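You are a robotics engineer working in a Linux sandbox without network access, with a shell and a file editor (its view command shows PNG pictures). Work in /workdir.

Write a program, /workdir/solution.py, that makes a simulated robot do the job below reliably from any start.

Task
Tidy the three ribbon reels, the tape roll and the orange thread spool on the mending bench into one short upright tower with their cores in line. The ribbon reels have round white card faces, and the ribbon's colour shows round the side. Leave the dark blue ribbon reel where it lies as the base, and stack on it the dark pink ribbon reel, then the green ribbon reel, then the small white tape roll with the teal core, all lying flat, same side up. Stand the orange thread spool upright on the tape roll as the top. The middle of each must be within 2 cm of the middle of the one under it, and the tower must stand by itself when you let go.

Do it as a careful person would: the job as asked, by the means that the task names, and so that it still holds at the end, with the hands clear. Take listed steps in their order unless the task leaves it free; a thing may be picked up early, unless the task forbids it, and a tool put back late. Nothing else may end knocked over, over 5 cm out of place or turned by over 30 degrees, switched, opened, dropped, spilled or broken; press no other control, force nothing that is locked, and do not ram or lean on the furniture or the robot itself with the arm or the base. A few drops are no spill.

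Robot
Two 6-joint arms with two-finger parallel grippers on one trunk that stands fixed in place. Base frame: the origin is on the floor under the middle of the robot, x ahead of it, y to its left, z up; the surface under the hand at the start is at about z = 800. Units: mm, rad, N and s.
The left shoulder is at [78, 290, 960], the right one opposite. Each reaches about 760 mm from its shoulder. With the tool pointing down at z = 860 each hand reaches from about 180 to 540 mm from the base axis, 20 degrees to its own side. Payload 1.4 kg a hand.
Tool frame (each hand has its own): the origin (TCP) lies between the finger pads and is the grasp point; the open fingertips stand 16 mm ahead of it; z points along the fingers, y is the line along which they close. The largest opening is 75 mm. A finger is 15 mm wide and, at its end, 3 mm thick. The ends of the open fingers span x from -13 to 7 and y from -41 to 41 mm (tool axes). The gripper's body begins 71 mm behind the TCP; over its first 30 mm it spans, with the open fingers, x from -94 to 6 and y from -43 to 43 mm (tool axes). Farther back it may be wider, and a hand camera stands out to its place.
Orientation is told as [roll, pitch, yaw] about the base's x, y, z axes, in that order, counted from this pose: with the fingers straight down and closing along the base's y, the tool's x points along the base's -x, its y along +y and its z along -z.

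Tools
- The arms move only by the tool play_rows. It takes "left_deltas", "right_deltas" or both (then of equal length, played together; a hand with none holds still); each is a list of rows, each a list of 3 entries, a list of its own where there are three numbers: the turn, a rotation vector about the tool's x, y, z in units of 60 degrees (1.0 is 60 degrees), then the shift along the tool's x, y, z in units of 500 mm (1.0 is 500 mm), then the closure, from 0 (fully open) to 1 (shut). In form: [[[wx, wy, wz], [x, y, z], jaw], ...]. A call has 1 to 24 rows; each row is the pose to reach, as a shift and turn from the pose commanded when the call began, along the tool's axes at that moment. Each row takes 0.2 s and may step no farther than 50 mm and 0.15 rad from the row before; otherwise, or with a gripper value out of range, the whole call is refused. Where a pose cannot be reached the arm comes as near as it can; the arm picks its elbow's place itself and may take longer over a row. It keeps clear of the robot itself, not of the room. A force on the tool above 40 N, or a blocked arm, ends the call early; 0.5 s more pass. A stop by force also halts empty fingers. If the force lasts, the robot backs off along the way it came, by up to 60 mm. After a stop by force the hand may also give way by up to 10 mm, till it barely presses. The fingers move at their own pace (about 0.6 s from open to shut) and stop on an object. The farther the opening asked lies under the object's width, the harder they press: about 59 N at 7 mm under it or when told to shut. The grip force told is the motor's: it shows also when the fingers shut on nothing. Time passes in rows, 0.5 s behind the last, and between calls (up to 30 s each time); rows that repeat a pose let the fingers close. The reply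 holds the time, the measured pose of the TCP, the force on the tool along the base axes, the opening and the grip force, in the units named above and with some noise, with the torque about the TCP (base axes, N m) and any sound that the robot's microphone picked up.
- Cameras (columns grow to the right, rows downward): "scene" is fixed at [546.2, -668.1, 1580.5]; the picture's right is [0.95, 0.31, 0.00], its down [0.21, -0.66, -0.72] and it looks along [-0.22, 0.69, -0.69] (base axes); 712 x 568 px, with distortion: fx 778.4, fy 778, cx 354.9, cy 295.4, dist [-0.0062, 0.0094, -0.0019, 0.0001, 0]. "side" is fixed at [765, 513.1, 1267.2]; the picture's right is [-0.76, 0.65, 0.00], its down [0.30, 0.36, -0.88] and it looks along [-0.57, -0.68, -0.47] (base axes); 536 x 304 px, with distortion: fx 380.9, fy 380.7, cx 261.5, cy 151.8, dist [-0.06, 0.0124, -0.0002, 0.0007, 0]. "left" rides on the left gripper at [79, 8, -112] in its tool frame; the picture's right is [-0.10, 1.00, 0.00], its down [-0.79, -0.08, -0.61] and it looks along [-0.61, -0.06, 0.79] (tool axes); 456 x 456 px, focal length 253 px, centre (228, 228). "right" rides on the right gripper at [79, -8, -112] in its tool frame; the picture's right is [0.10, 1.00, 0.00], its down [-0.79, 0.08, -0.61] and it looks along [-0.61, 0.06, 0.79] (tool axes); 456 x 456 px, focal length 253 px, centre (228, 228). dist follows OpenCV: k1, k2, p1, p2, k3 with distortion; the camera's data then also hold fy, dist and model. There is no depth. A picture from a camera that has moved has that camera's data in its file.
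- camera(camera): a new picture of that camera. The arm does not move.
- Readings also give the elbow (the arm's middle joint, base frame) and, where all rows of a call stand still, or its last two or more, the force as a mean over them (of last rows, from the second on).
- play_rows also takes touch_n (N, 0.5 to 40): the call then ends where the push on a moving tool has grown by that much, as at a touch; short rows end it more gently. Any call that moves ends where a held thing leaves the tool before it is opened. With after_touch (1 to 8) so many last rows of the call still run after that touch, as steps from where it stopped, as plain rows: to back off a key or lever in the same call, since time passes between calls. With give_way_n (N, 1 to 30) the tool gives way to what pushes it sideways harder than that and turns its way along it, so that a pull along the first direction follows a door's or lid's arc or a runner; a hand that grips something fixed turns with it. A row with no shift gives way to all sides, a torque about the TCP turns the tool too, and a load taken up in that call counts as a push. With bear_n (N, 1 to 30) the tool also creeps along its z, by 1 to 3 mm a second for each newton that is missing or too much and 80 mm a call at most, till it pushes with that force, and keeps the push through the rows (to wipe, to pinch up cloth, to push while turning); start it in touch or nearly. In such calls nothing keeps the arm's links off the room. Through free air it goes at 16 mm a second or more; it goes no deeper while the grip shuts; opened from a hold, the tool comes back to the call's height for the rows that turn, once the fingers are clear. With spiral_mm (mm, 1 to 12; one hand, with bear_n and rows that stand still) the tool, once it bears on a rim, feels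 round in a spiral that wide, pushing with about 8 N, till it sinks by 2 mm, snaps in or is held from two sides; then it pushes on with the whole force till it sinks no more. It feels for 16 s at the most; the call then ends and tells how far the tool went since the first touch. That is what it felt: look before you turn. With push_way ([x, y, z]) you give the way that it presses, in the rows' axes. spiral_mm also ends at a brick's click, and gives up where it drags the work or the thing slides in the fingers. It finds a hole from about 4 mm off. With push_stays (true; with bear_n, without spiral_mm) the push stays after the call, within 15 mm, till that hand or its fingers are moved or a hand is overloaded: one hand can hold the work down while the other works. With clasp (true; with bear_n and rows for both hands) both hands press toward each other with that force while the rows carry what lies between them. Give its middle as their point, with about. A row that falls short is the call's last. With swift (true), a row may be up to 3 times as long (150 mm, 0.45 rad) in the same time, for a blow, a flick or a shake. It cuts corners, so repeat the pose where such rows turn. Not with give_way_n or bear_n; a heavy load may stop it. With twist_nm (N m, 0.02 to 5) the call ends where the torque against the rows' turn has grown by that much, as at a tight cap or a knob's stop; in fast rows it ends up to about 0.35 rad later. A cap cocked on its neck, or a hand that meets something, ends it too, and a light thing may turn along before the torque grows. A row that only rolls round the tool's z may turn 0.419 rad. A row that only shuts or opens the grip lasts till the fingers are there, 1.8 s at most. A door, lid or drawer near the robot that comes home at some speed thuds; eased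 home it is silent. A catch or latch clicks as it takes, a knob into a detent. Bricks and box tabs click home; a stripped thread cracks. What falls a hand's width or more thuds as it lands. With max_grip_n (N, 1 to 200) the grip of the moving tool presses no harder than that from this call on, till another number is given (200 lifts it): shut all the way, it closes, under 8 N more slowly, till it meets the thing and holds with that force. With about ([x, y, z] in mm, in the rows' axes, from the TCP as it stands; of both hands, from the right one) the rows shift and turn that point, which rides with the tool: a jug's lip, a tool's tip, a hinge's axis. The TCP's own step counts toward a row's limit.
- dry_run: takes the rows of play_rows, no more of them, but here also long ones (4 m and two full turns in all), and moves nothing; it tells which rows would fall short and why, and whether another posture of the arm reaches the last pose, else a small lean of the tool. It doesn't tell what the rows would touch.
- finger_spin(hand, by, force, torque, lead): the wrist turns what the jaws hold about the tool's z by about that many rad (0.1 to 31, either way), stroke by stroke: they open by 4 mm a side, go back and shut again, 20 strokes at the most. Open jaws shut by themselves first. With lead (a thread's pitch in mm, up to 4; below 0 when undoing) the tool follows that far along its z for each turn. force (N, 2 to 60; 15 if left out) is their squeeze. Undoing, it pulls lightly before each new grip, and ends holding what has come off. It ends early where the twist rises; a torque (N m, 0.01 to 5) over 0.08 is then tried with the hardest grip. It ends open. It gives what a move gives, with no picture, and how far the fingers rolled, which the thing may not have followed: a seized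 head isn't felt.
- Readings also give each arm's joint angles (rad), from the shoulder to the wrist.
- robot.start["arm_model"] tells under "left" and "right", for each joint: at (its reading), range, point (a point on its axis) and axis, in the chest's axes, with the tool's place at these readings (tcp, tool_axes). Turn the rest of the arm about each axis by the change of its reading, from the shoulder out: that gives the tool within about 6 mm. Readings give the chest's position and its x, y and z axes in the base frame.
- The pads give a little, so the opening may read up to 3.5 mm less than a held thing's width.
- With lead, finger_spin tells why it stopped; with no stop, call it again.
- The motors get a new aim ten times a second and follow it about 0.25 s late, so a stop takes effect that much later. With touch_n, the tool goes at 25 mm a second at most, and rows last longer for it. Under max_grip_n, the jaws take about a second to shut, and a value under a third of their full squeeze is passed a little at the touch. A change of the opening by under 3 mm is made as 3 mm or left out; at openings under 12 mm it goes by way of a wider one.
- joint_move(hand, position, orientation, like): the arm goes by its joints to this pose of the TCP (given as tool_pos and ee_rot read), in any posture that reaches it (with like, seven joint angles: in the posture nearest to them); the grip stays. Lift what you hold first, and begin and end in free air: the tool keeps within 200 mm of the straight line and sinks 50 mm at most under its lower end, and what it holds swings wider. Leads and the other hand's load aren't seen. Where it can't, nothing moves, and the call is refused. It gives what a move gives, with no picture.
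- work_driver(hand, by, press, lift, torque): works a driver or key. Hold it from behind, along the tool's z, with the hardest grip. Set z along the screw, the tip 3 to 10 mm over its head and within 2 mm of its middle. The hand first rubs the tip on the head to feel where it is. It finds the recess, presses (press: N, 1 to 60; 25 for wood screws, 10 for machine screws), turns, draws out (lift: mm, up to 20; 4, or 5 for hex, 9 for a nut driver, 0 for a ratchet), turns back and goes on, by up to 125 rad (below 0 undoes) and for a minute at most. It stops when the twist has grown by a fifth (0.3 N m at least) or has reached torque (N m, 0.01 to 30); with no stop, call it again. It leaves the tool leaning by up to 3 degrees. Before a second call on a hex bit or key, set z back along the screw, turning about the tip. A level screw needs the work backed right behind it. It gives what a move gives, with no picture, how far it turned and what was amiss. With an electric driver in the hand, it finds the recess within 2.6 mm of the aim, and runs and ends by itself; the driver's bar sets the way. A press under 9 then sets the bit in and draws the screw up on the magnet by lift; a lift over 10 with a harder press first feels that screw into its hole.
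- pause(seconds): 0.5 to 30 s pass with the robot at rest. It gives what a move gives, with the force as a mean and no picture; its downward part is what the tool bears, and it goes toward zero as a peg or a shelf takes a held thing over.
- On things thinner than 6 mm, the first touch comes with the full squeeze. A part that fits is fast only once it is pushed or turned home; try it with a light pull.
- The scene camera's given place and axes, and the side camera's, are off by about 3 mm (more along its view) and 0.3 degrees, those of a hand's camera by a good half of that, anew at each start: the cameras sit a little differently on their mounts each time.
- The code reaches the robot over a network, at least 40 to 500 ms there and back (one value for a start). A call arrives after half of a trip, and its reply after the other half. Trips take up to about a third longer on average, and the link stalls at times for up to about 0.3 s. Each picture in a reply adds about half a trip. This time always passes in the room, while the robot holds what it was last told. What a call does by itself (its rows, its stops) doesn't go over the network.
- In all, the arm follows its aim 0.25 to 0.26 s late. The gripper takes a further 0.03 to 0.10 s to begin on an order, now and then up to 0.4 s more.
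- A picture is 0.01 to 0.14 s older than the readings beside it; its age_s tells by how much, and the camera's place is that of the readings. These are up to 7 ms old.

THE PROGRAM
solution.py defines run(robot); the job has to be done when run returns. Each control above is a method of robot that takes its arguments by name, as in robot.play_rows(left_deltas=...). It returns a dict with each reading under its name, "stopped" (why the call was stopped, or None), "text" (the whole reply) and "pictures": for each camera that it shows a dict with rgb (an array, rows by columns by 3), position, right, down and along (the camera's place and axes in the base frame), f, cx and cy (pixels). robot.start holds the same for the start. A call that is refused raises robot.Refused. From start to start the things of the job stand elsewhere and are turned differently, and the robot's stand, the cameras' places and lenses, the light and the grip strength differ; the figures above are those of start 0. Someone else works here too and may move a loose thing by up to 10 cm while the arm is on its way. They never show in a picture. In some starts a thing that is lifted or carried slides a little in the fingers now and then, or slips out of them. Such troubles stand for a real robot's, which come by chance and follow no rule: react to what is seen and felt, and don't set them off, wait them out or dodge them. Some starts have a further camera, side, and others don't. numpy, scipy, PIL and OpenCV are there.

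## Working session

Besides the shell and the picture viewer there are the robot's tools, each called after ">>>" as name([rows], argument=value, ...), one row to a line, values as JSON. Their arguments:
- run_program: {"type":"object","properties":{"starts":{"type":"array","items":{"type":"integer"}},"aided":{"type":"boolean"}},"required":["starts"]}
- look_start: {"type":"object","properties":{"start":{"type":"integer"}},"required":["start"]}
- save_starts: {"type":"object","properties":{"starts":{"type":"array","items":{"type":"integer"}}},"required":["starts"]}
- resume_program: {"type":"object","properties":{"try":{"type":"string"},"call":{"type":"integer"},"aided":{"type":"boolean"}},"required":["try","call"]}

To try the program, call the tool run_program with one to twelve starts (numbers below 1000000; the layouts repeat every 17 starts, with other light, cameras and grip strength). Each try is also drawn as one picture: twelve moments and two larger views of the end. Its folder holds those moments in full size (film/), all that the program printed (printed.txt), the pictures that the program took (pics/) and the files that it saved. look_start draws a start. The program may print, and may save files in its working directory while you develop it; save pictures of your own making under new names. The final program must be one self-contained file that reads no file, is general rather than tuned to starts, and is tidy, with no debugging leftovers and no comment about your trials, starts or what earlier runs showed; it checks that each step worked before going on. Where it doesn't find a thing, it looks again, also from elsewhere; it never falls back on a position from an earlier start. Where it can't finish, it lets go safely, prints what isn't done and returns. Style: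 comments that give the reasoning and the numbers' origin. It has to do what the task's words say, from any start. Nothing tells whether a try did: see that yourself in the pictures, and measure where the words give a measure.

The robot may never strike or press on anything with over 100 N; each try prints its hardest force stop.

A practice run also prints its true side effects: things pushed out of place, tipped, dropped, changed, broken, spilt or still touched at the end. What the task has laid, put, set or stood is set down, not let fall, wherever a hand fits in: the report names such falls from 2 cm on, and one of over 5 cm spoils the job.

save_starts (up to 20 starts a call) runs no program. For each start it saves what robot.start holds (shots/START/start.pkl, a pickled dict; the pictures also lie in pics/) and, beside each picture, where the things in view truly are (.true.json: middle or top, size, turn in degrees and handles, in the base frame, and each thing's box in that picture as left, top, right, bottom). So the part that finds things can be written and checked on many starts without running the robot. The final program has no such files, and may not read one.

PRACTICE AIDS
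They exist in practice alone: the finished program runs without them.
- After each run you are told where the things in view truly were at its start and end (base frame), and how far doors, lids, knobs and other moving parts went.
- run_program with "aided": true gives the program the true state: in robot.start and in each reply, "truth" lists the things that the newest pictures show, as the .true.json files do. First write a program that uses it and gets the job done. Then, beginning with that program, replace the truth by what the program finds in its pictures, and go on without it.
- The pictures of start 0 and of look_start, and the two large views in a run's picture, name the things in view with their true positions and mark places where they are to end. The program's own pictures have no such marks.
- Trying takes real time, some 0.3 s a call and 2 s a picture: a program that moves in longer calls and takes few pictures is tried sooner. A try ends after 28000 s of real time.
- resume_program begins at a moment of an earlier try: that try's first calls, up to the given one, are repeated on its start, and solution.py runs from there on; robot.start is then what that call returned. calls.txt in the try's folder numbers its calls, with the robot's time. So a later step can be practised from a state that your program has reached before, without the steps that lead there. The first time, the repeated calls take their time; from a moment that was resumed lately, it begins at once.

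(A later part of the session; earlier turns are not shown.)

```bash
cd /workdir && cat p2_arm.py
```

```text
# ---------------------------------------------------------------- the hand's shape

FULL_OPENING = 75.0
FINGERS_DOWN = np.diag([-1.0, 1.0, -1.0])
# Sections through a finger, triangulated from hand pictures at two openings:
# tool z, the x of the edge far from the camera, thickness. The near edge is straight.
FINGER_SECTIONS = np.array([(16, -6, 3.5), (10, -12, 4.5), (-2, -21, 6), (-18, -35, 10),
                            (-32, -51, 16), (-44, -66, 21), (-59, -94, 25), (-68, -94, 25)])
FINGER_NEAR_EDGE = 6.5
# The finger's outline as the hand camera sees it, from the pad's far edge over the
# tip to the back: tool x, distance out from the pad, tool z.
FINGER_OUTLINE = np.array([(-27.9, 0, -9.8), (-21.1, 0, -1.8), (-13.5, 0, 5.6), (-10.1, 0, 9.9),
                           (-5.8, 0, 13.2), (-1.0, 0, 15.5), (5.4, 0.2, 16.0), (5.4, 3.0, 16.0),
                           (6.3, 4.4, 8.4), (6.4, 5.2, 3.3), (6.3, 6.6, -4.9), (6.5, 8.6, -12.9),
                           (6.6, 11.0, -20.2), (6.5, 16.0, -32.5), (6.5, 20.9, -43.2)])


def hand_turn(yaw, tilt):
    """The tool's axes with the fingers leaning out from the vertical toward yaw, closing level."""
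    return turn(yaw * UP) @ turn([0.0, -tilt, 0.0]) @ FINGERS_DOWN


def approach_frame(axes):
    """Columns: ahead, across the fingers, and upward between them."""
    ahead = unit(np.cross(axes[:, 1], UP))
    return np.column_stack([ahead, axes[:, 1], np.cross(ahead, axes[:, 1])])


def finger_points(opening, side):
    return np.array([(x, side * (opening / 2 + y), z) for z, far, thick in FINGER_SECTIONS
                     for x in np.linspace(far, FINGER_NEAR_EDGE, 2 + int(-far / 16)) for y in (0, thick)])


def hand_points(opening, camera):
    """Points on the surface of the fingers, gripper, wrist motor and camera, in tool axes."""
    body = [(x, y, z) for x in np.linspace(-94, 6, 6) for y in np.linspace(-50, 50, 6) for z in (-71, -101)]
    motor = [(x, y, z) for x in (-80, -120) for y in (-35, 0, 35) for z in (-134, -200)]
    housing = camera + [6, 0, -8] + 18 * np.vstack([ring(8), ring(8)[:, ::-1], ring(8)[:, [0, 2, 1]]])
    stalk = np.linspace([-10, 0, -140], camera, 7)
    return np.vstack([finger_points(opening, -1), finger_points(opening, 1), body, motor, housing, stalk])


class HandView(View):
    """A hand camera's picture, part of which the hand itself takes up."""

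    by_hand = True

    def __init__(self, picture, place, axes, opening, camera, camera_axes):
        super().__init__(picture, place + axes @ camera, axes @ camera_axes)
        self.picture, self.place, self.across, self.opening = picture, place, axes[:, 1], opening
        fingers = np.zeros(self.rgb.shape[:2], np.uint8)
        for side in (-1, 1):
            corners = self.project(place + finger_points(opening, side) @ axes.T)
            cv2.fillConvexPoly(fingers, cv2.convexHull(np.round(corners).astype(np.int32)), 1)
        self.fingers = cv2.dilate(fingers, np.ones((5, 5), np.uint8))
        # The rack that drives the fingers crosses the picture from this row on.
        self.rack = self.project(place + axes @ [FINGER_NEAR_EDGE, 0, -55])[1]

    def shows(self, points, others=()):
        column, row = np.clip(self.project(points), 0, np.array(self.fingers.shape[::-1]) - 1).astype(int).T
        # The camera sits between the fingers, so they hide nothing that lies between them.
        outside = np.abs((points - self.place) @ self.across) > self.opening / 2 + 1
        return super().shows(points, others) & (row <= self.rack) & ~(outside & (self.fingers[row, column] > 0))


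# ---------------------------------------------------------------- one arm

class Halted(Exception):
    """A move ended early: the hand met something or lost what it held."""


class Arm:
    """Moves one hand in true poses, as far as its camera has shown the readings' error."""

    # How far each joint stays behind its aim before friction lets it follow (rad),
    # from comparing readings with commands.
    PLAY = np.array([3.5, 9.5, 8.5, 7.0, 2.5, 5.0]) * 1e-3
    # The elbow keeps this much bend, as near the stretched arm the hand goes astray.
    LEAST_BEND, MOST_BEND = 0.34, 2.6
    # The wrist's pitch joint meets its stop at 1.78 rad between forearm and hand.
    MOST_PITCH = 1.72

    def __init__(self, robot, hand):
        self.robot, self.hand = robot, hand
        start = robot.start
        model = start["arm_model"][hand]
        at, axis = np.array(model["point"]), np.array(model["axis"])
        wrist = at[6] + axis[6] * ((at[5] - at[6]) @ axis[6])
        self.base = np.array(start["chest position"]) + [at[0, 0], at[0, 1], at[1, 2]]
        self.shoulder_out = apart(at[0], at[1])
        self.upper, self.fore, self.link = np.linalg.norm(
            np.diff([at[1], at[3], at[4], wrist], axis=0), axis=1)
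        self.wrist = np.array(model["tool_axes"]) @ (wrist - model["tcp"])
        self.side = np.sign(self.base[1])

        self.shift, self.skew = np.zeros(3), np.eye(3)
        self.take(start)
        self.aim = self.reading
        self.jaw = 0.0
        self.parked = False
        # Poses at which a grip or a set-down has failed.
        self.shunned = []
        picture = start["pictures"].get(hand) or self.picture()
        place, axes = self.reading
        self.camera = axes.T @ (picture["position"] - place)
        self.camera_axes = axes.T @ np.column_stack([picture[k] for k in ("right", "down", "along")])
        self.calibrated = self.calibrate(picture)

    # ---- readings

    def take(self, reply):
        self.reading = (np.array(reply[self.hand + "_tool_pos"]),
                        Rotation.from_euler("xyz", reply[self.hand + "_ee_rot"]).as_matrix() @ FINGERS_DOWN)
        self.opening = reply[self.hand + "_grip_width"]

    @property
    def place(self):
        return self.reading[0] + self.shift

    @property
    def axes(self):
        return self.reading[1] @ self.skew

    def correct(self, seen, truly):
        """Learn the readings' error from how the hand camera has seen a body."""
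        level = turn(swing(seen.axis, truly.axis))
        self.shift = truly.foot - level @ (seen.foot - self.place) - self.reading[0]
        self.skew = self.reading[1].T @ level @ self.axes

    def forget_half(self):
        """Before a long way: the error changes with the posture, so half of the old one is the best guess."""
        self.shift[:2] /= 2

    def to_tool(self, body):
        return Body(body.shape, self.axes.T @ (body.foot - self.place), self.axes.T @ body.axis)

    def from_tool(self, body):
        return Body(body.shape, self.place + self.axes @ body.foot, self.axes @ body.axis)

    # ---- kinematics: a swivel, three pitch joints, then a sideways and a rolling wrist joint

    def joints(self, place, axes):
        """Joint angles for a pose, or as near as allowed, and the stretch left (mm); negative if out of reach."""
        wrist = place + axes @ self.wrist - self.base
        swivel = np.arctan2(wrist[1], wrist[0])
        pitch, sideways, roll = Rotation.from_matrix(
            turn(-swivel * UP) @ axes @ FINGERS_DOWN).as_euler("YXZ")
        out = np.hypot(wrist[0], wrist[1]) + self.link * np.sin(pitch) - self.shoulder_out
        high = wrist[2] + self.link * np.cos(pitch)
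        span = np.hypot(out, high)
        cosine = (span ** 2 - self.upper ** 2 - self.fore ** 2) / (2 * self.upper * self.fore)
        bend = np.arccos(np.clip(cosine, -1, np.cos(0.9 * self.LEAST_BEND)))
        lift = np.arctan2(high, out) + np.arctan2(self.fore * np.sin(bend),
                                                  self.upper + self.fore * np.cos(bend))
        flex = lift - bend + pitch + np.pi / 2
        spare = (self.upper + self.fore) * np.cos(self.LEAST_BEND / 2) - span
        if bend > self.MOST_BEND or flex > self.MOST_PITCH or abs(roll) > 1.9:
            spare = min(spare, -1.0)
        return np.array([swivel, lift, bend, flex, sideways, roll]), spare

    def pose(self, joints):
        swivel, lift, bend, flex, sideways, roll = joints
        slopes = lift - np.array([0.0, bend, bend + flex])
        lengths = np.array([self.upper, self.fore, self.link])
        wrist = turn(swivel * UP) @ [self.shoulder_out + lengths @ np.cos(slopes), 0, lengths @ np.sin(slopes)]
        axes = turn(swivel * UP) @ Rotation.from_euler(
            "YXZ", [-slopes[2] - np.pi / 2, sideways, roll]).as_matrix() @ FINGERS_DOWN
        return self.base + wrist - axes @ self.wrist, axes

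    def as_read(self, place, axes):
        return place - self.shift, axes @ self.skew.T

    def spare(self, place, axes):
        return self.joints(*self.as_read(place, axes))[1]

    def bearing(self, place):
        return np.arctan2(place[1] - self.base[1], place[0] - self.base[0])

    # ---- moving

    def play(self, aims, **options):
        """Send aims as rows, each relative to the aim that stood when its call began."""
        aims = [aim for pair in zip([self.aim] + aims, aims) for aim in steps_to(*pair, 45.0, 0.14)]
        for first in range(0, len(aims), 24):
            place, axes = self.aim
            batch = aims[first:first + 24]
            rows = [[(turn_vector(axes.T @ r) / np.radians(60)).tolist(),
                     (axes.T @ (p - place) / 500).tolist(), self.jaw] for p, r in batch]
            reply = self.robot.play_rows(**{self.hand + "_deltas": rows}, **options)
            self.take(reply)
            self.aim = self.reading if reply["stopped"] else batch[-1]
            if reply["stopped"]:
                raise Halted(reply["stopped"])

    def follow(self, path, step):
        """Go through true poses in straight lines, at most step mm a row, aiming past the friction."""
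        self.parked = False
        poses = [self.reading]
        for pose in path:
            # Even a tiny move takes a few rows: joints that reverse at a jerk overshoot.
            poses += steps_to(poses[-1], self.as_read(*pose), step, 0.09, 4 // len(path))
        angles = np.array([self.joints(*pose)[0] for pose in poses])
        lag = self.joints(*self.aim)[0] - angles[0]
        # Friction grows with reach, so a joint that trails beyond its usual play keeps that lead
        # through a short move; but no more than twice the play, so a blocked hand does not push hard.
        lead = np.clip(lag, -2 * self.PLAY, 2 * self.PLAY) * (len(path) == 1)
        aims = []
        for before, now in zip(angles, angles[1:]):
            lag = np.clip(lag + 5 * (now - before), np.minimum(lead, -self.PLAY), np.maximum(lead, self.PLAY))
            aims.append(self.pose(now + lag))
        self.play(aims + aims[-1:])

    def go(self, place, axes):
        self.follow([(place, axes)], 6.0)

    def miss(self, place):
        """How far the hand is beyond place: ahead, across the fingers and upward."""
        return (self.place - place) @ approach_frame(self.axes)

    def settle(self, place, axes, leeway):
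        """Tell whether the hand is within leeway of place; if not, mend only what is off.

        Each needless reversal of a joint would add an error of its own.
        """
        miss = self.miss(place)
        if np.all(np.abs(miss) <= leeway):
            return True
        near_enough = angle_between(axes, self.axes) < 0.025 and self.spare(place, self.axes) > 0
        mend = miss * (np.abs(miss) > 0.6 * np.asarray(leeway))
        self.go(self.place - approach_frame(self.axes) @ mend, self.axes if near_enough else axes)
        return False

    def set_jaws(self, opening, **options):
        self.jaw = float(1 - opening / FULL_OPENING)
        self.play([self.aim] * 4, **options)

    def renew_aim(self):
        """In free air: command an outright pose, as after a stop the aim is known only roughly."""
        place, axes = self.reading
        angles = Rotation.from_matrix(axes @ FINGERS_DOWN).as_euler("xyz")
        try:
            self.take(self.robot.joint_move(hand=self.hand, position=place.tolist(), orientation=angles.tolist()))
            self.aim = (place, axes)
        except self.robot.Refused:
            pass

    # ---- the hand's camera

    def picture(self):
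        return self.robot.camera(camera=self.hand)["pictures"][self.hand]

    def calibrate(self, picture):
        """Find where the camera truly sits from the fingers' outlines; tell whether they were clear."""
        starts, ends = FINGER_OUTLINE[:-1], FINGER_OUTLINE[1:]
        points = np.vstack([starts + (ends - starts) * part for part in (0.2, 0.4, 0.6, 0.8)])
        points = points + [0, self.opening / 2, 0]
        directions = np.tile(ends - starts, (4, 1))
        sides = np.repeat([1, -1], len(points))[:, None]
        points, directions = (np.vstack([a, a * [1, -1, 1]]) for a in (points, directions))
        view = View(picture, self.camera.copy(), self.camera_axes)
        for reach in (8.0, 6.0, 4.0, 3.0, 2.0, 2.0):
            pixels = view.project(points)
            normals = (view.project(points + 0.01 * directions) - pixels)[:, ::-1] * [1, -1] * sides
            normals /= np.linalg.norm(normals, axis=1, keepdims=True)
            offsets, contrasts = edge_offsets(view, pixels, normals, DARK, reach)
            slopes, step = -pixel_gradients(view, points, normals), np.zeros(3)
            for _ in range(4):
                weights = (contrasts > 0.2) / (1 + ((offsets - slopes @ step) / (0.5 * reach)) ** 2) ** 2
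                step = np.linalg.solve(slopes.T * weights @ slopes + 0.1 * np.eye(3), slopes.T @ (weights * offsets))
            view.eye += step
        if np.mean((np.abs(offsets) < 1.0) & (contrasts > 0.2)) < 0.7:
            return False
        self.camera = view.eye
        return True

    def view(self, picture, pitch=0.0):
        axes = self.axes @ turn([0.0, pitch, 0.0])
        return HandView(picture, self.place, axes, self.opening, self.camera, self.camera_axes)

    def look(self):
        picture = self.picture()
        if not self.calibrated and self.jaw < 0.5:
            self.calibrated = self.calibrate(picture)
        return self.view(picture)
```

```bash
cd /workdir && cat p3_world.py
```

```text
# ---------------------------------------------------------------- what lies where

# The part of the bench that is searched: all that the two arms can reach.
BENCH_MIDDLE, BENCH_SPAN = np.array([510.0, 0.0, BENCH_Z]), (300.0, 440.0)
# A true outline has three quarters of its points or more on edges, a chance one under 0.6.
GOOD_SUPPORT, FAIR_SUPPORT = 0.65, 0.5
# Directions of the ribbons' hues against their own white faces.
RIBBON_HUES = {"blue reel": unit(np.array([-0.2, 1.0])), "pink reel": np.array([1.0, 0.0]),
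               "green reel": unit(np.array([-0.6, -1.0]))}
# How much redder than blue the thread is at least: where a sliver of it shows under the white top,
# and where a lying spool shows its whole side. Wood and leather come to between 0.6 and 0.85.
THREAD_HUE, FULL_THREAD_HUE = 0.8, 1.0
# The task allows 20 mm between the middles; the rest is kept for the error of measuring.
IN_LINE = 13.0


def thread_hue(view, body, others):
    colours = side_colours(view, body, others)[0]
    return hue(np.median(colours, axis=0)) @ [1, -1] if len(colours) else 0.0


def is_real(view, found, others=()):
    """Whether a fitted outline is well supported and has the thing's colours."""
    body = found.body
    if found.support < GOOD_SUPPORT or found.count < (20 if body.shape is TAPE else 28):
        return False
    if body.shape is SPOOL:
        return thread_hue(view, body, others) > (THREAD_HUE if abs(body.axis[2]) > 0.7 else FULL_THREAD_HUE)
    white = face_colour(view, body, 0.78 * body.shape.radius, others)
    if white is None or hue(white) @ [1, -1] > 0.4:
        return False
    core = face_colour(view, body, 0.25 * body.shape.radius, others)
    return body.shape is REEL or (core is not None and hue(core, white)[0] < -0.15)


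def ribbon_votes(view, body, others=()):
    """How much a reel looks like each of the three; about 0.4 for the right one in a clear view."""
    colours, area = side_colours(view, body, others)
    if body.shape is not REEL or not len(colours):
        return np.zeros(len(REELS))
    white = face_colour(view, body, 0.78 * REEL.radius, others)
    # A covered face leaves the lamp's usual warm white to compare with.
    tint = hue(np.median(colours, axis=0), np.array([186.0, 180.0, 170.0]) if white is None else white)
    return np.array([tint @ RIBBON_HUES[name] for name in REELS]) * min(1.0, area / 80)


def ribbon_name(view, body, others):
    """The reel whose ribbon a body shows, or None where that is not clear."""
    votes = ribbon_votes(view, body, others)
    return REELS[int(np.argmax(votes))] if votes.max() > 0.2 else None


def locate(view, body, others, span, slack, lean, ribbon=None):
    """The best fit of a body that is expected within span of where it is given.

    Reels on one another look alike but for their colour; with ribbon, only that one counts.
    """
    def best_of(shifts, best):
        fits = [fit(view, body, slack, lean, others, 3.0, shift) for shift in shifts]
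        fits = [found for found in fits if np.linalg.norm(found.body.foot - body.foot) < 1.5 * span
                and (ribbon not in REELS or ribbon_name(view, found.body, others) == ribbon)]
        return max([best] + fits, key=lambda found: found.count * found.support)

    best = best_of([0.0, *likely_shifts(view, body, others, 1.5 * span, 3)], Fit(body, 0.0, 0))
    if view.by_hand and best.support < 0.9:
        # An outline of the wrong size may cling to one side of the thing: try it nearer and farther.
        sight = unit(middle(best.body) - view.eye)
        aside = unit(np.cross(sight, UP))
        best = best_of([best.body.foot - body.foot + depth * sight + step * aside
                        for depth, step in product((-10, 10), (-2, 2))], best)
    return best


def camera_doubt(view):
    """Slack and lean for a thing on a known level: a hand camera is unsure of height and vertical."""
    return ((15, 15, 8), 0.06) if view.by_hand else ((10, 10, 0.3), 0.003)


def sightings(view, shape, level, centre, span, others):
    """Upright things of a shape on a level, within span (x, y) of centre."""
    bodies = []
    for foot in likely_places(view, shape.marks, level, centre, span, 6):
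        found = fit(view, Body(shape, foot, UP), *camera_doubt(view), others)
        if is_real(view, found, others) and all(apart(found.body.foot, b.foot) > shape.radius for b in bodies):
            bodies.append(found.body)
    return bodies


def dropped_to_bench(body, eye):
    """A body slid along the line of sight until its lowest edge lies on the bench."""
    sight = middle(body) - eye
    return body._replace(foot=body.foot + sight * (BENCH_Z + extent(body)[1] - middle(body)[2]) / sight[2])


def end_for_end(body):
    return Body(body.shape, top(body), -body.axis)


def lying_spool(view, others):
    """The spool lying on its side, or None."""
    fits = []
    for foot in likely_places(view, [Mark(SPOOL.radius, 5.0, 30.0, ORANGE)], BENCH_Z, BENCH_MIDDLE, BENCH_SPAN, 12):
        centre = foot + SPOOL.radius * UP
        if hue(view.sample(view.project(centre)[None, None])[0, 0]) @ [1, -1] > THREAD_HUE:
            fits += [locate(view, Body(SPOOL, centre - axis * SPOOL.height / 2, axis), others, 30, (20, 20, 1), 0.1)
                     for axis in ring(20)[:10]]
    fits = [found for found in fits if is_real(view, found, others) and abs(found.body.axis[2]) < 0.2]
    if not fits:
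        return None
    body = max(fits, key=lambda found: found.count * found.support).body
    axis = unit(body.axis * [1, 1, 0])
    facing = body if (view.eye - middle(body)) @ axis > 0 else end_for_end(body)
    # The top has a grey dot in its middle; the foot is blank.
    dot, card = (face_colour(view, facing, radius, others) for radius in (1.0, 8.0))
    axis *= np.sign(axis @ facing.axis) * (1 if dot is None or card is None or dot[0] < 0.93 * card[0] else -1)
    return Body(SPOOL, middle(body) - axis * SPOOL.height / 2, axis)


def leaning_disc(view, name, others):
    """A reel or the tape roll that leans on another thing or stands on its edge, or None."""
    shape = SHAPES[name]
    blob = Mark(shape.radius, 5.0, shape.radius + 15, WHITE)
    fits = []
    for foot in likely_places(view, [blob], BENCH_Z, BENCH_MIDDLE, BENCH_SPAN, 12):
        centre = foot + blob.level * UP
        if not view.shows(centre[None], others)[0]:
            continue
        for lean, spoke in product(np.radians([25, 55, 85]), ring(12)):
            axis = turn(lean * spoke) @ UP
            guess = dropped_to_bench(Body(shape, centre - axis * shape.height / 2, axis), view.eye)
            found = fit(view, guess, (10, 10, 3), 0.2, others, 8.0)
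            if is_real(view, found, others) and (name not in REELS or ribbon_name(view, found.body, others) == name):
                fits.append(found)
    return max(fits, key=lambda found: found.count * found.support ** 2).body if fits else None


def standing_on(level, body):
    return Body(body.shape, np.r_[body.foot[:2], level], UP)


def rests_on(upper, lower):
    return (upper.foot[2] > lower.foot[2] + 5
            and apart(middle(upper), middle(lower)) < upper.shape.radius + lower.shape.radius - 4)


def clash(a, b):
    """Whether two bodies would have to be partly in the same place."""
    return (apart(middle(a), middle(b)) < 0.7 * (a.shape.radius + b.shape.radius)
            and abs(middle(a)[2] - middle(b)[2]) < 0.4 * (a.shape.height + b.shape.height))


def is_wood(view, points):
    """Wood is much redder than it is blue (0.6 and more); the cream sewing machine is not (under 0.35)."""
    seen = view.shows(points.reshape(-1, 3)).reshape(points.shape[:2])
    return seen & (hue(view.sample(view.project(points))) @ [1, -1] > 0.48)


def bare_bench_end(view):
    """How far ahead bare wood is seen in front of the sewing machine, which spans the middle."""
    xs, ys = np.arange(400.0, 900.0, 2.0), np.arange(-140.0, 141.0, 10.0)
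    wood = is_wood(view, np.stack(np.meshgrid(xs, ys, [BENCH_Z]), axis=-1)[:, :, 0])
    wood = cv2.erode(wood.astype(np.uint8), np.ones((1, 3), np.uint8)) > 0
    ends = []
    for line in wood:
        bare = xs[line]
        # Wood that shows again after a gap as deep as the machine lies behind it.
        breaks = np.flatnonzero(np.diff(bare) > 150)
        if len(bare):
            ends.append(bare[breaks[0]] if len(breaks) else bare[-1])
    return float(np.percentile(ends, 60)) if len(ends) > 8 else 0.0


class Bench:
    """Where the things are that no hand holds, in the frame of the first fixed camera."""

    def __init__(self, views):
        self.at = {}
        ends = [bare_bench_end(view) for view in views]
        # Nothing tall stands nearer than this x: the sewing machine's front. The first view
        # shares its error with the things' places; another counts where it sees farther.
        self.wall = max([ends[0] - 3] + [end - 15 for end in ends[1:]])

    def others(self, *names):
        return [body for name, body in self.at.items() if name not in names]

    def pile(self, name):
        """A thing and all that it rests on, from the top down."""
        under = [other for other, body in self.at.items() if rests_on(self.at[name], body)]
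        return [name] + sorted(under, key=lambda other: -self.at[other].foot[2])

    def uppermost(self, name):
        """The highest thing that rests on a thing, or the thing itself."""
        return max((other for other in self.at if name in self.pile(other)),
                   key=lambda other: self.at[other].foot[2])

    def stacked(self, names):
        """Those that were last seen on another thing. Up there they look much like things on the bench behind."""
        return [self.at[name] for name in names if name in self.at and len(self.pile(name)) > 1]

    def tower(self):
        """The part of the tower that stands as it should, from the base up."""
        names, level = [], BENCH_Z
        for name in ORDER:
            body = self.at.get(name)
            if body is None or not is_upright(body) or abs(body.foot[2] - level) > 4:
                break
            if names and apart(body.foot, self.at[names[-1]].foot) > IN_LINE:
                break
            names.append(name)
            level += body.shape.height
        return names

    def foreseen(self, name):
        """What will be there when a thing's turn comes: the tower under it, its place, the later things."""
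        index, bodies = ORDER.index(name), []
        foot = np.r_[self.at[ORDER[0]].foot[:2], BENCH_Z]
        for member in ORDER[:index + 1]:
            bodies.append(Body(SHAPES[member], foot, UP))
            foot = top(bodies[-1])
        return bodies[:-1], bodies[-1], self.others(*ORDER[:index + 1])

    def free_spots(self, shape):
        """Places for a thing on the open bench, which begins 400 mm before the sewing machine."""
        spots = [Body(shape, np.array([x, y, BENCH_Z]), UP)
                 for x in np.arange(self.wall - 300, min(self.wall - 70, 600), 45) for y in np.arange(-150, 200, 50)]
        return [spot for spot in spots if room(spot.foot[None], self.others(), np.inf) > shape.radius + 35]

    # ---- keeping up with the pictures

    def seen_shift(self, view, name, span):
        """How far from its believed place a picture shows a thing; None unless it shows it near there."""
        body, others = self.at[name], self.others(*(other for other in self.at if name in self.pile(other)))
        slack, lean = camera_doubt(view)
        found = locate(view, body, others, span, slack, lean if is_upright(body) else 0.08,
                       name if view.by_hand else None)
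        if is_real(view, found, others) and ribbon_name(view, found.body, others) in (None, name):
            return found.body.foot - body.foot
        return None

    def camera_error(self, view):
        """How far a fixed camera shows everything from where the first one has it: up to 25 mm."""
        shifts = [self.seen_shift(view, name, 20) for name in self.at]
        return np.median([shift for shift in shifts if shift is not None] or [np.zeros(3)], axis=0)

    def survey(self, views, names, may_have_fallen=False):
        """Check the named things against the views and search for those that are gone; return the unseen."""
        lost, looked = list(names), []
        for view in views:
            looked.append(view)
            span = 16 if view.by_hand else 8
            # From the top down: a thing that is still up there vouches for those under it.
            for name in sorted(self.at, key=lambda name: -self.at[name].foot[2]):
                if name in lost and self.seen_shift(view, name, span) is not None:
                    lost = [other for other in lost if other not in self.pile(name)]
            if not lost:
                break
        for search in [self.search_piles, self.search_tops, self.search_bench] + [self.search_fallen] * may_have_fallen:
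            if lost:
                found = search(looked, lost)
                self.at.update(found)
                lost = [name for name in lost if name not in found]
        self.wall = max([self.wall] + [body.foot[0] + body.shape.radius + 5 for body in self.others()])
        return lost

    def search_piles(self, views, lost):
        """A pile that has been moved as a whole."""
        for name in lost:
            if name not in self.at or self.uppermost(name) != name or len(self.pile(name)) < 2:
                continue
            pile = self.pile(name)
            upper, others = self.at[name], self.others(*pile)
            for view in views:
                for body in sightings(view, upper.shape, upper.foot[2], upper.foot, (130, 130), others):
                    moved = [self.at[member]._replace(foot=self.at[member].foot + (body.foot - upper.foot) * [1, 1, 0])
                             for member in pile]
                    found = locate(view, moved[-1], others + moved[:-1], 6, *camera_doubt(view), pile[-1])
                    if found.support >= GOOD_SUPPORT and found.count >= 15:
                        return dict(zip(pile, moved))
        return {}

    def search_tops(self, views, lost):
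        """A thing that has come to lie flat on another."""
        for name, under in permutations(ORDER, 2):
            if name not in lost or under not in self.at or not is_upright(self.at[under]):
                continue
            lower, others = self.at[under], self.others(name)
            if self.uppermost(under) not in (under, name):
                continue
            for view in views:
                for body in sightings(view, SHAPES[name], top(lower)[2], lower.foot, [lower.shape.radius] * 2, others):
                    body = standing_on(top(lower)[2], body)
                    found = locate(view, lower, self.others(name, under) + [body], 10, *camera_doubt(view), under)
                    if (found.support >= GOOD_SUPPORT and found.count >= 15
                            and (name not in REELS or ribbon_name(view, body, others) == name)):
                        return {member: self.at[member] for member in self.pile(under)} | {name: body}
        return {}

    def search_bench(self, views, lost):
        """Things that stand on the bench itself; the small ones first, as they may hide a ribbon."""
        found = {}
        for shape in (SPOOL, TAPE, REEL):
            names = [name for name in lost if SHAPES[name] is shape]
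            known = self.others(*lost) + list(found.values()) + self.stacked(lost)
            entries = []
            for view in views if names else ():
                bodies = [body for body in sightings(view, shape, BENCH_Z, BENCH_MIDDLE, BENCH_SPAN, known)
                          if not any(clash(body, other) for other in known)]
                for body in bodies:
                    around = known + [other for other in bodies if other is not body]
                    if ribbon_name(view, body, around) not in names + [None]:
                        continue
                    votes = ribbon_votes(view, body, around)
                    same = [entry for entry in entries if apart(entry[0].foot, body.foot) < shape.radius + 15]
                    if same:
                        same[0][1] += votes
                    else:
                        entries.append([standing_on(BENCH_Z, body), votes])

            def suits(name, entry):
                return -0.3 if entry is None else entry[1][REELS.index(name)] if name in REELS else 0.0

            best = max(permutations(entries + [None] * len(names), len(names)),
                       key=lambda choice: sum(map(suits, names, choice)))
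            found.update({name: entry[0] for name, entry in zip(names, best) if entry})
        return found

    def search_fallen(self, views, lost):
        found = {}
        for name, view in product(lost, views):
            if name not in found:
                others = self.others(*lost) + list(found.values()) + self.stacked(lost)
                body = lying_spool(view, others) if SHAPES[name] is SPOOL else leaning_disc(view, name, others)
                if body:
                    found[name] = dropped_to_bench(body, view.eye)
        return found
```

```bash
cd /workdir && cat p4_plan.py
```

```text
# ---------------------------------------------------------------- choosing grips and ways

# ahead: how far in front of the TCP the thing's core crosses the fingers. tips: height of the
# fingertips over the thing's underside. opening: the jaws before and after the grip. leeway: how
# far off in depth and height the hand may shut. A reel is held by its upper rim, which then lies at
# the TCP; the low tape roll only reaches the fingers' ends; the spool is held just above its middle.
# The later choices, nearer the fingertips, are for things far away or close to the sewing machine.
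# Every 8 mm higher on the spool lets the hand lean about 4 degrees more, which adds 13 mm of reach.
Grip = namedtuple("Grip", "ahead tips opening leeway cost")
GRIPS = {REEL: (Grip(2.0, 4.5, FULL_OPENING, 3.2, 0), Grip(10.0, 4.5, FULL_OPENING, 2.5, 8)),
         TAPE: (Grip(11.0, 2.5, 62.0, 2.2, 0),),
         SPOOL: (Grip(0.0, 16.0, 56.0, 4.5, 0), Grip(8.0, 20.0, 46.0, 2.8, 6),
                 Grip(8.0, 28.0, 46.0, 2.8, 12), Grip(11.0, 36.0, 42.0, 2.2, 22))}
# Firm for things of a few grams, yet gentle on card.
GRIP_FORCE = 12.0
# Heights over the final pose from which the hand first looks before a grip and a set-down.
LOOK_HEIGHT, OFFER_HEIGHT = 65.0, 35.0
# The hand leans outward: that lengthens its reach, keeps the gripper's body off the sewing
# machine and shows the camera the ribbon. Beyond 65 degrees the camera meets the bench at any grip.
TILTS = np.radians(np.arange(10, 66, 5))
# A spool that has fallen over is taken from above, so that the hand is nearly level once it stands.
RIGHTING_TILTS = np.radians(np.arange(50, 91, 5))
# The least room that the hand must have beside everything that it is not to touch.
LEAST_ROOM = 4.0
# A second transfer is worth it where the direct one leaves only about 6 mm of room.
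RELAY_COST = 14.0

# A hold is the thing as it sits in the fingers: a body in tool axes.
# A stance is the hand's turn about the thing's core, and how much farther out it leans than the hold asks.
Stance = namedtuple("Stance", "cost yaw lean")
Plan = namedtuple("Plan", "cost arm grip hold stance")


def planned_hold(shape, grip, tilt):
    axes = hand_turn(0.0, tilt)
    tip_drop = -(axes @ [FINGER_NEAR_EDGE, 0, FINGER_SECTIONS[0, 0]])[2]
    foot = grip.ahead * axes[:, 2] * [1, 1, 0] - (grip.tips + tip_drop) * UP
    return Body(shape, axes.T @ foot, axes.T @ UP)


def hand_pose(hold, body, yaw, lean, height=0.0):
    """The hand's pose at which the hold coincides with body, or a pose that much higher on the way in."""
    axes = (turn(swing(UP, body.axis)) @ turn(yaw * UP) @ turn([0.0, -lean, 0.0])
            @ turn(swing(FINGERS_DOWN @ hold.axis, UP)) @ FINGERS_DOWN)
    return raised(body.foot - axes @ hold.foot, axes, height), axes


def reachable_pose(arm, hold, body, stance, height=0.0):
    """As hand_pose, leaning out by a few degrees more where the arm turns out to be too short."""
    for extra in np.radians(np.arange(6)):
        pose = hand_pose(hold, body, stance.yaw, stance.lean + extra, height)
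        if arm.spare(*pose) >= 0:
            break
    return pose


def raised(place, axes, height):
    """Up, and a little back, since the reach shrinks with height."""
    return place + approach_frame(axes) @ [-0.35 * height, 0, height]


def room(points, obstacles, wall):
    """Least distance from points to the obstacles and the sewing machine."""
    # The machine's bed is 46 mm high; above it only knobs come within 10 mm of its front.
    least = np.min(wall + 10 * (points[:, 2] > BENCH_Z + 55) - points[:, 0])
    for body in obstacles:
        centre, (radius, half) = middle(body), extent(body)
        aside = np.linalg.norm(points[:, :2] - centre[:2], axis=1) - radius
        above = points[:, 2] - centre[2] - half
        gaps = np.hypot(np.maximum(aside, 0), np.maximum(above, 0)) + np.minimum(np.maximum(aside, above), 0)
        least = min(least, gaps.min())
    return least


def hidden_share(body, eyes, obstacles):
    """The largest share of a body's rims that the obstacles hide from any of the eyes."""
    if not obstacles:
        return 0.0
    rim = body.shape.radius * ring(12) @ turn(swing(UP, body.axis)).T
    points = np.vstack([body.foot + rim, top(body) + rim])
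    return max(np.any([behind(other, hull(other.shape), eye, points, 3.0) for other in obstacles], axis=0).mean()
               for eye in eyes)


def best_stance(arm, hold, opening, body, height, obstacles, wall, lean=0.0):
    """The best turn of the hand about a body's core for coming down on it; None if there is none."""
    hand = hand_points(opening, arm.camera)
    bearing = arm.bearing(body.foot)
    best = None
    for yaw in bearing + np.radians(sorted(range(-90, 91, 10) if is_upright(body) else range(-180, 180, 10), key=abs)):
        place, axes = hand_pose(hold, body, yaw, lean)
        cost = 3 * np.linalg.norm(swing(turn(bearing * UP)[:, 1], axes[:, 1])) ** 2
        if (best and cost >= best.cost) or abs(axes[2, 1]) > 0.5:
            continue
        points = hand @ axes.T
        stops = np.linspace(place, raised(place, axes, height), 4)
        spare = min(arm.spare(stop, axes) for stop in stops[[0, -1]])
        if spare < 0 or place[2] + points[:, 2].min() < BENCH_Z + 1:
            continue
        body_over_bench = place[2] + points[hand[:, 2] < -40, 2].min() - BENCH_Z
        gap = min(body_over_bench, room(np.vstack(stops[:, None] + points), obstacles, wall))
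        hidden = hidden_share(body, stops + axes @ arm.camera, obstacles)
        if gap < LEAST_ROOM or hidden > 0.5:
            continue
        cost += max(0, 22 - gap) ** 2 / 20 + max(0, 22 - spare) ** 2 / 40 + 40 * hidden ** 2
        cost += 10 * sum(np.linalg.norm(place - p) < 25 and angle_between(axes, r) < 0.3 for p, r in arm.shunned)
        if best is None or cost < best.cost:
            best = Stance(cost, yaw, lean)
    return best


def stances(arms, body, height, obstacles, wall, tilts=None):
    """The best stance for every arm, grip and tilt that has one."""
    if tilts is None:
        tilts = TILTS if body.axis[2] > 0.7 else RIGHTING_TILTS
    found = {(arm, grip, tilt): best_stance(arm, planned_hold(body.shape, grip, tilt), grip.opening,
                                            body, height, obstacles, wall)
             for arm in arms for grip in GRIPS[body.shape] for tilt in tilts}
    return {key: stance for key, stance in found.items() if stance}


def best_plan(shape, picks, places):
    """The cheapest hold that suits both ends. The thing stays level in it; being round, it may be turned."""
    return min((Plan(stance.cost + places[arm, grip, tilt].cost + grip.cost + 12 * (tilt - np.radians(25)) ** 2,
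                     arm, grip, planned_hold(shape, grip, tilt), stance)
                for (arm, grip, tilt), stance in picks.items() if (arm, grip, tilt) in places),
               key=lambda plan: plan.cost, default=None)


def grip_cost(arms, body, obstacles, wall):
    return min((stance.cost + grip.cost for (_, grip, _), stance
                in stances(arms, body, LOOK_HEIGHT, obstacles, wall).items()), default=np.inf)


def next_move(arms, bench):
    """The thing to take next, and whether it may go straight onto the tower."""
    tower = bench.tower()
    wanted = ORDER[len(tower)]
    for name in tower[-1:] + [wanted]:
        if bench.uppermost(name) != name:
            return bench.uppermost(name), bench.uppermost(name) == wanted
    # The growing tower may hem a later thing in: that is moved into the open while it can be.
    for name in [name for name in ORDER[max(len(tower), 1):] if name in bench.at]:
        body = bench.at[name]
        if len(bench.pile(name)) > 1:
            continue
        under, _, later = bench.foreseen(name)
        cost = grip_cost(arms, body, under + later, bench.wall)
        bearable = 8 + (grip_cost(arms, body, under[:1], bench.wall) if cost > 8 else 0)
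        if cost <= bearable:
            continue
        neighbours = sorted((other for other in bench.at if other not in (name, ORDER[0])),
                            key=lambda other: apart(bench.at[other].foot, body.foot))
        for count in range(len(neighbours) + 1):
            if grip_cost(arms, body, bench.others(name, *neighbours[:count]), bench.wall) <= bearable:
                first = bench.uppermost(neighbours[0] if count else name)
                return first, first == wanted
    return wanted, bool(tower)


def plan_move(arms, bench, name, may_stack):
    """How to take a thing, and the spot on the bench where it must be set down first, if any."""
    body = bench.at[name]
    beside = bench.others(*(bench.pile(name) if is_upright(body) else [name]))
    picks = stances(arms, body, LOOK_HEIGHT, beside, bench.wall)
    under, target, later = bench.foreseen(name)
    places = stances(arms, target, OFFER_HEIGHT, later, bench.wall, np.union1d(TILTS, RIGHTING_TILTS))
    direct = best_plan(body.shape, picks, places) if may_stack else None
    best = (direct.cost, direct, None) if direct else (np.inf, None, None)
    # A relay can do no better than the easiest grip and the easiest set-down.
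    least = RELAY_COST + sum(min((stance.cost + key[1].cost for key, stance in ends.items()), default=np.inf)
                             for ends in (picks, places))
    for spot in sorted(bench.free_spots(body.shape), key=lambda spot: apart(spot.foot, body.foot)):
        if best[0] <= least + 4:
            break
        stops = stances(arms, spot, LOOK_HEIGHT, bench.others(name) + under, bench.wall)
        first, second = best_plan(body.shape, picks, stops), best_plan(body.shape, stops, places)
        if first and second and RELAY_COST + first.cost + second.cost < best[0]:
            best = (RELAY_COST + first.cost + second.cost, first, spot)
    return best[1:]


def way(arm, goal, goal_axes, load, obstacles, wall):
    """Poses from where the hand is to goal, rising only as far as needed to pass over things.

    load is what the hand holds, in tool axes, or None. A load is carried low, so that it takes
    no harm should it slip; the empty hand stays above anything that may be put in its way.
    """
    start, start_axes = arm.place, arm.axes
    points = hand_points(arm.opening, arm.camera)
    floor, margin = (20.0, 20.0) if load else (SPOOL.height + 10, 25.0)
    if load:
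        rim = load.shape.radius * ring(16) @ turn(swing(UP, load.axis)).T
        points = np.vstack([points, load.foot, load.foot + rim, top(load) + rim])
    places, turns = map(np.array, zip((start, start_axes), *steps_to((start, start_axes), (goal, goal_axes), 15, 0.08)))
    for place, axes in zip(places, turns):
        offsets = points @ axes.T
        lowest = BENCH_Z + floor - offsets[:, 2].min()
        place[2] = lowest if load else max(place[2], lowest)
        for body in obstacles:
            centre, (radius, half) = middle(body), extent(body)
            over = np.linalg.norm((place + offsets - centre)[:, :2], axis=1) < radius + margin
            if over.any():
                place[2] = max(place[2], centre[2] + half + margin - offsets[over, 2].min())
    places[[0, -1], 2] = np.maximum(places[[0, -1], 2], [start[2], goal[2]])
    # Climb and sink at 45 degrees at most, so that the trailing arm cuts no corner.
    steps_between = np.abs(np.subtract.outer(range(len(places)), range(len(places))))
    places[:, 2] = np.max(places[:, 2] - 15 * steps_between, axis=1)
    for place, axes in zip(places, turns):
        inward = unit((arm.base - place) * [1, 1, 0])
        while apart(place, arm.base) > 350 and min(arm.spare(place, axes),
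                                                   room(place + points @ axes.T, [], wall)) < 0:
            place += 3 * inward
    return list(zip(places, turns)) + [(goal, goal_axes)]
```

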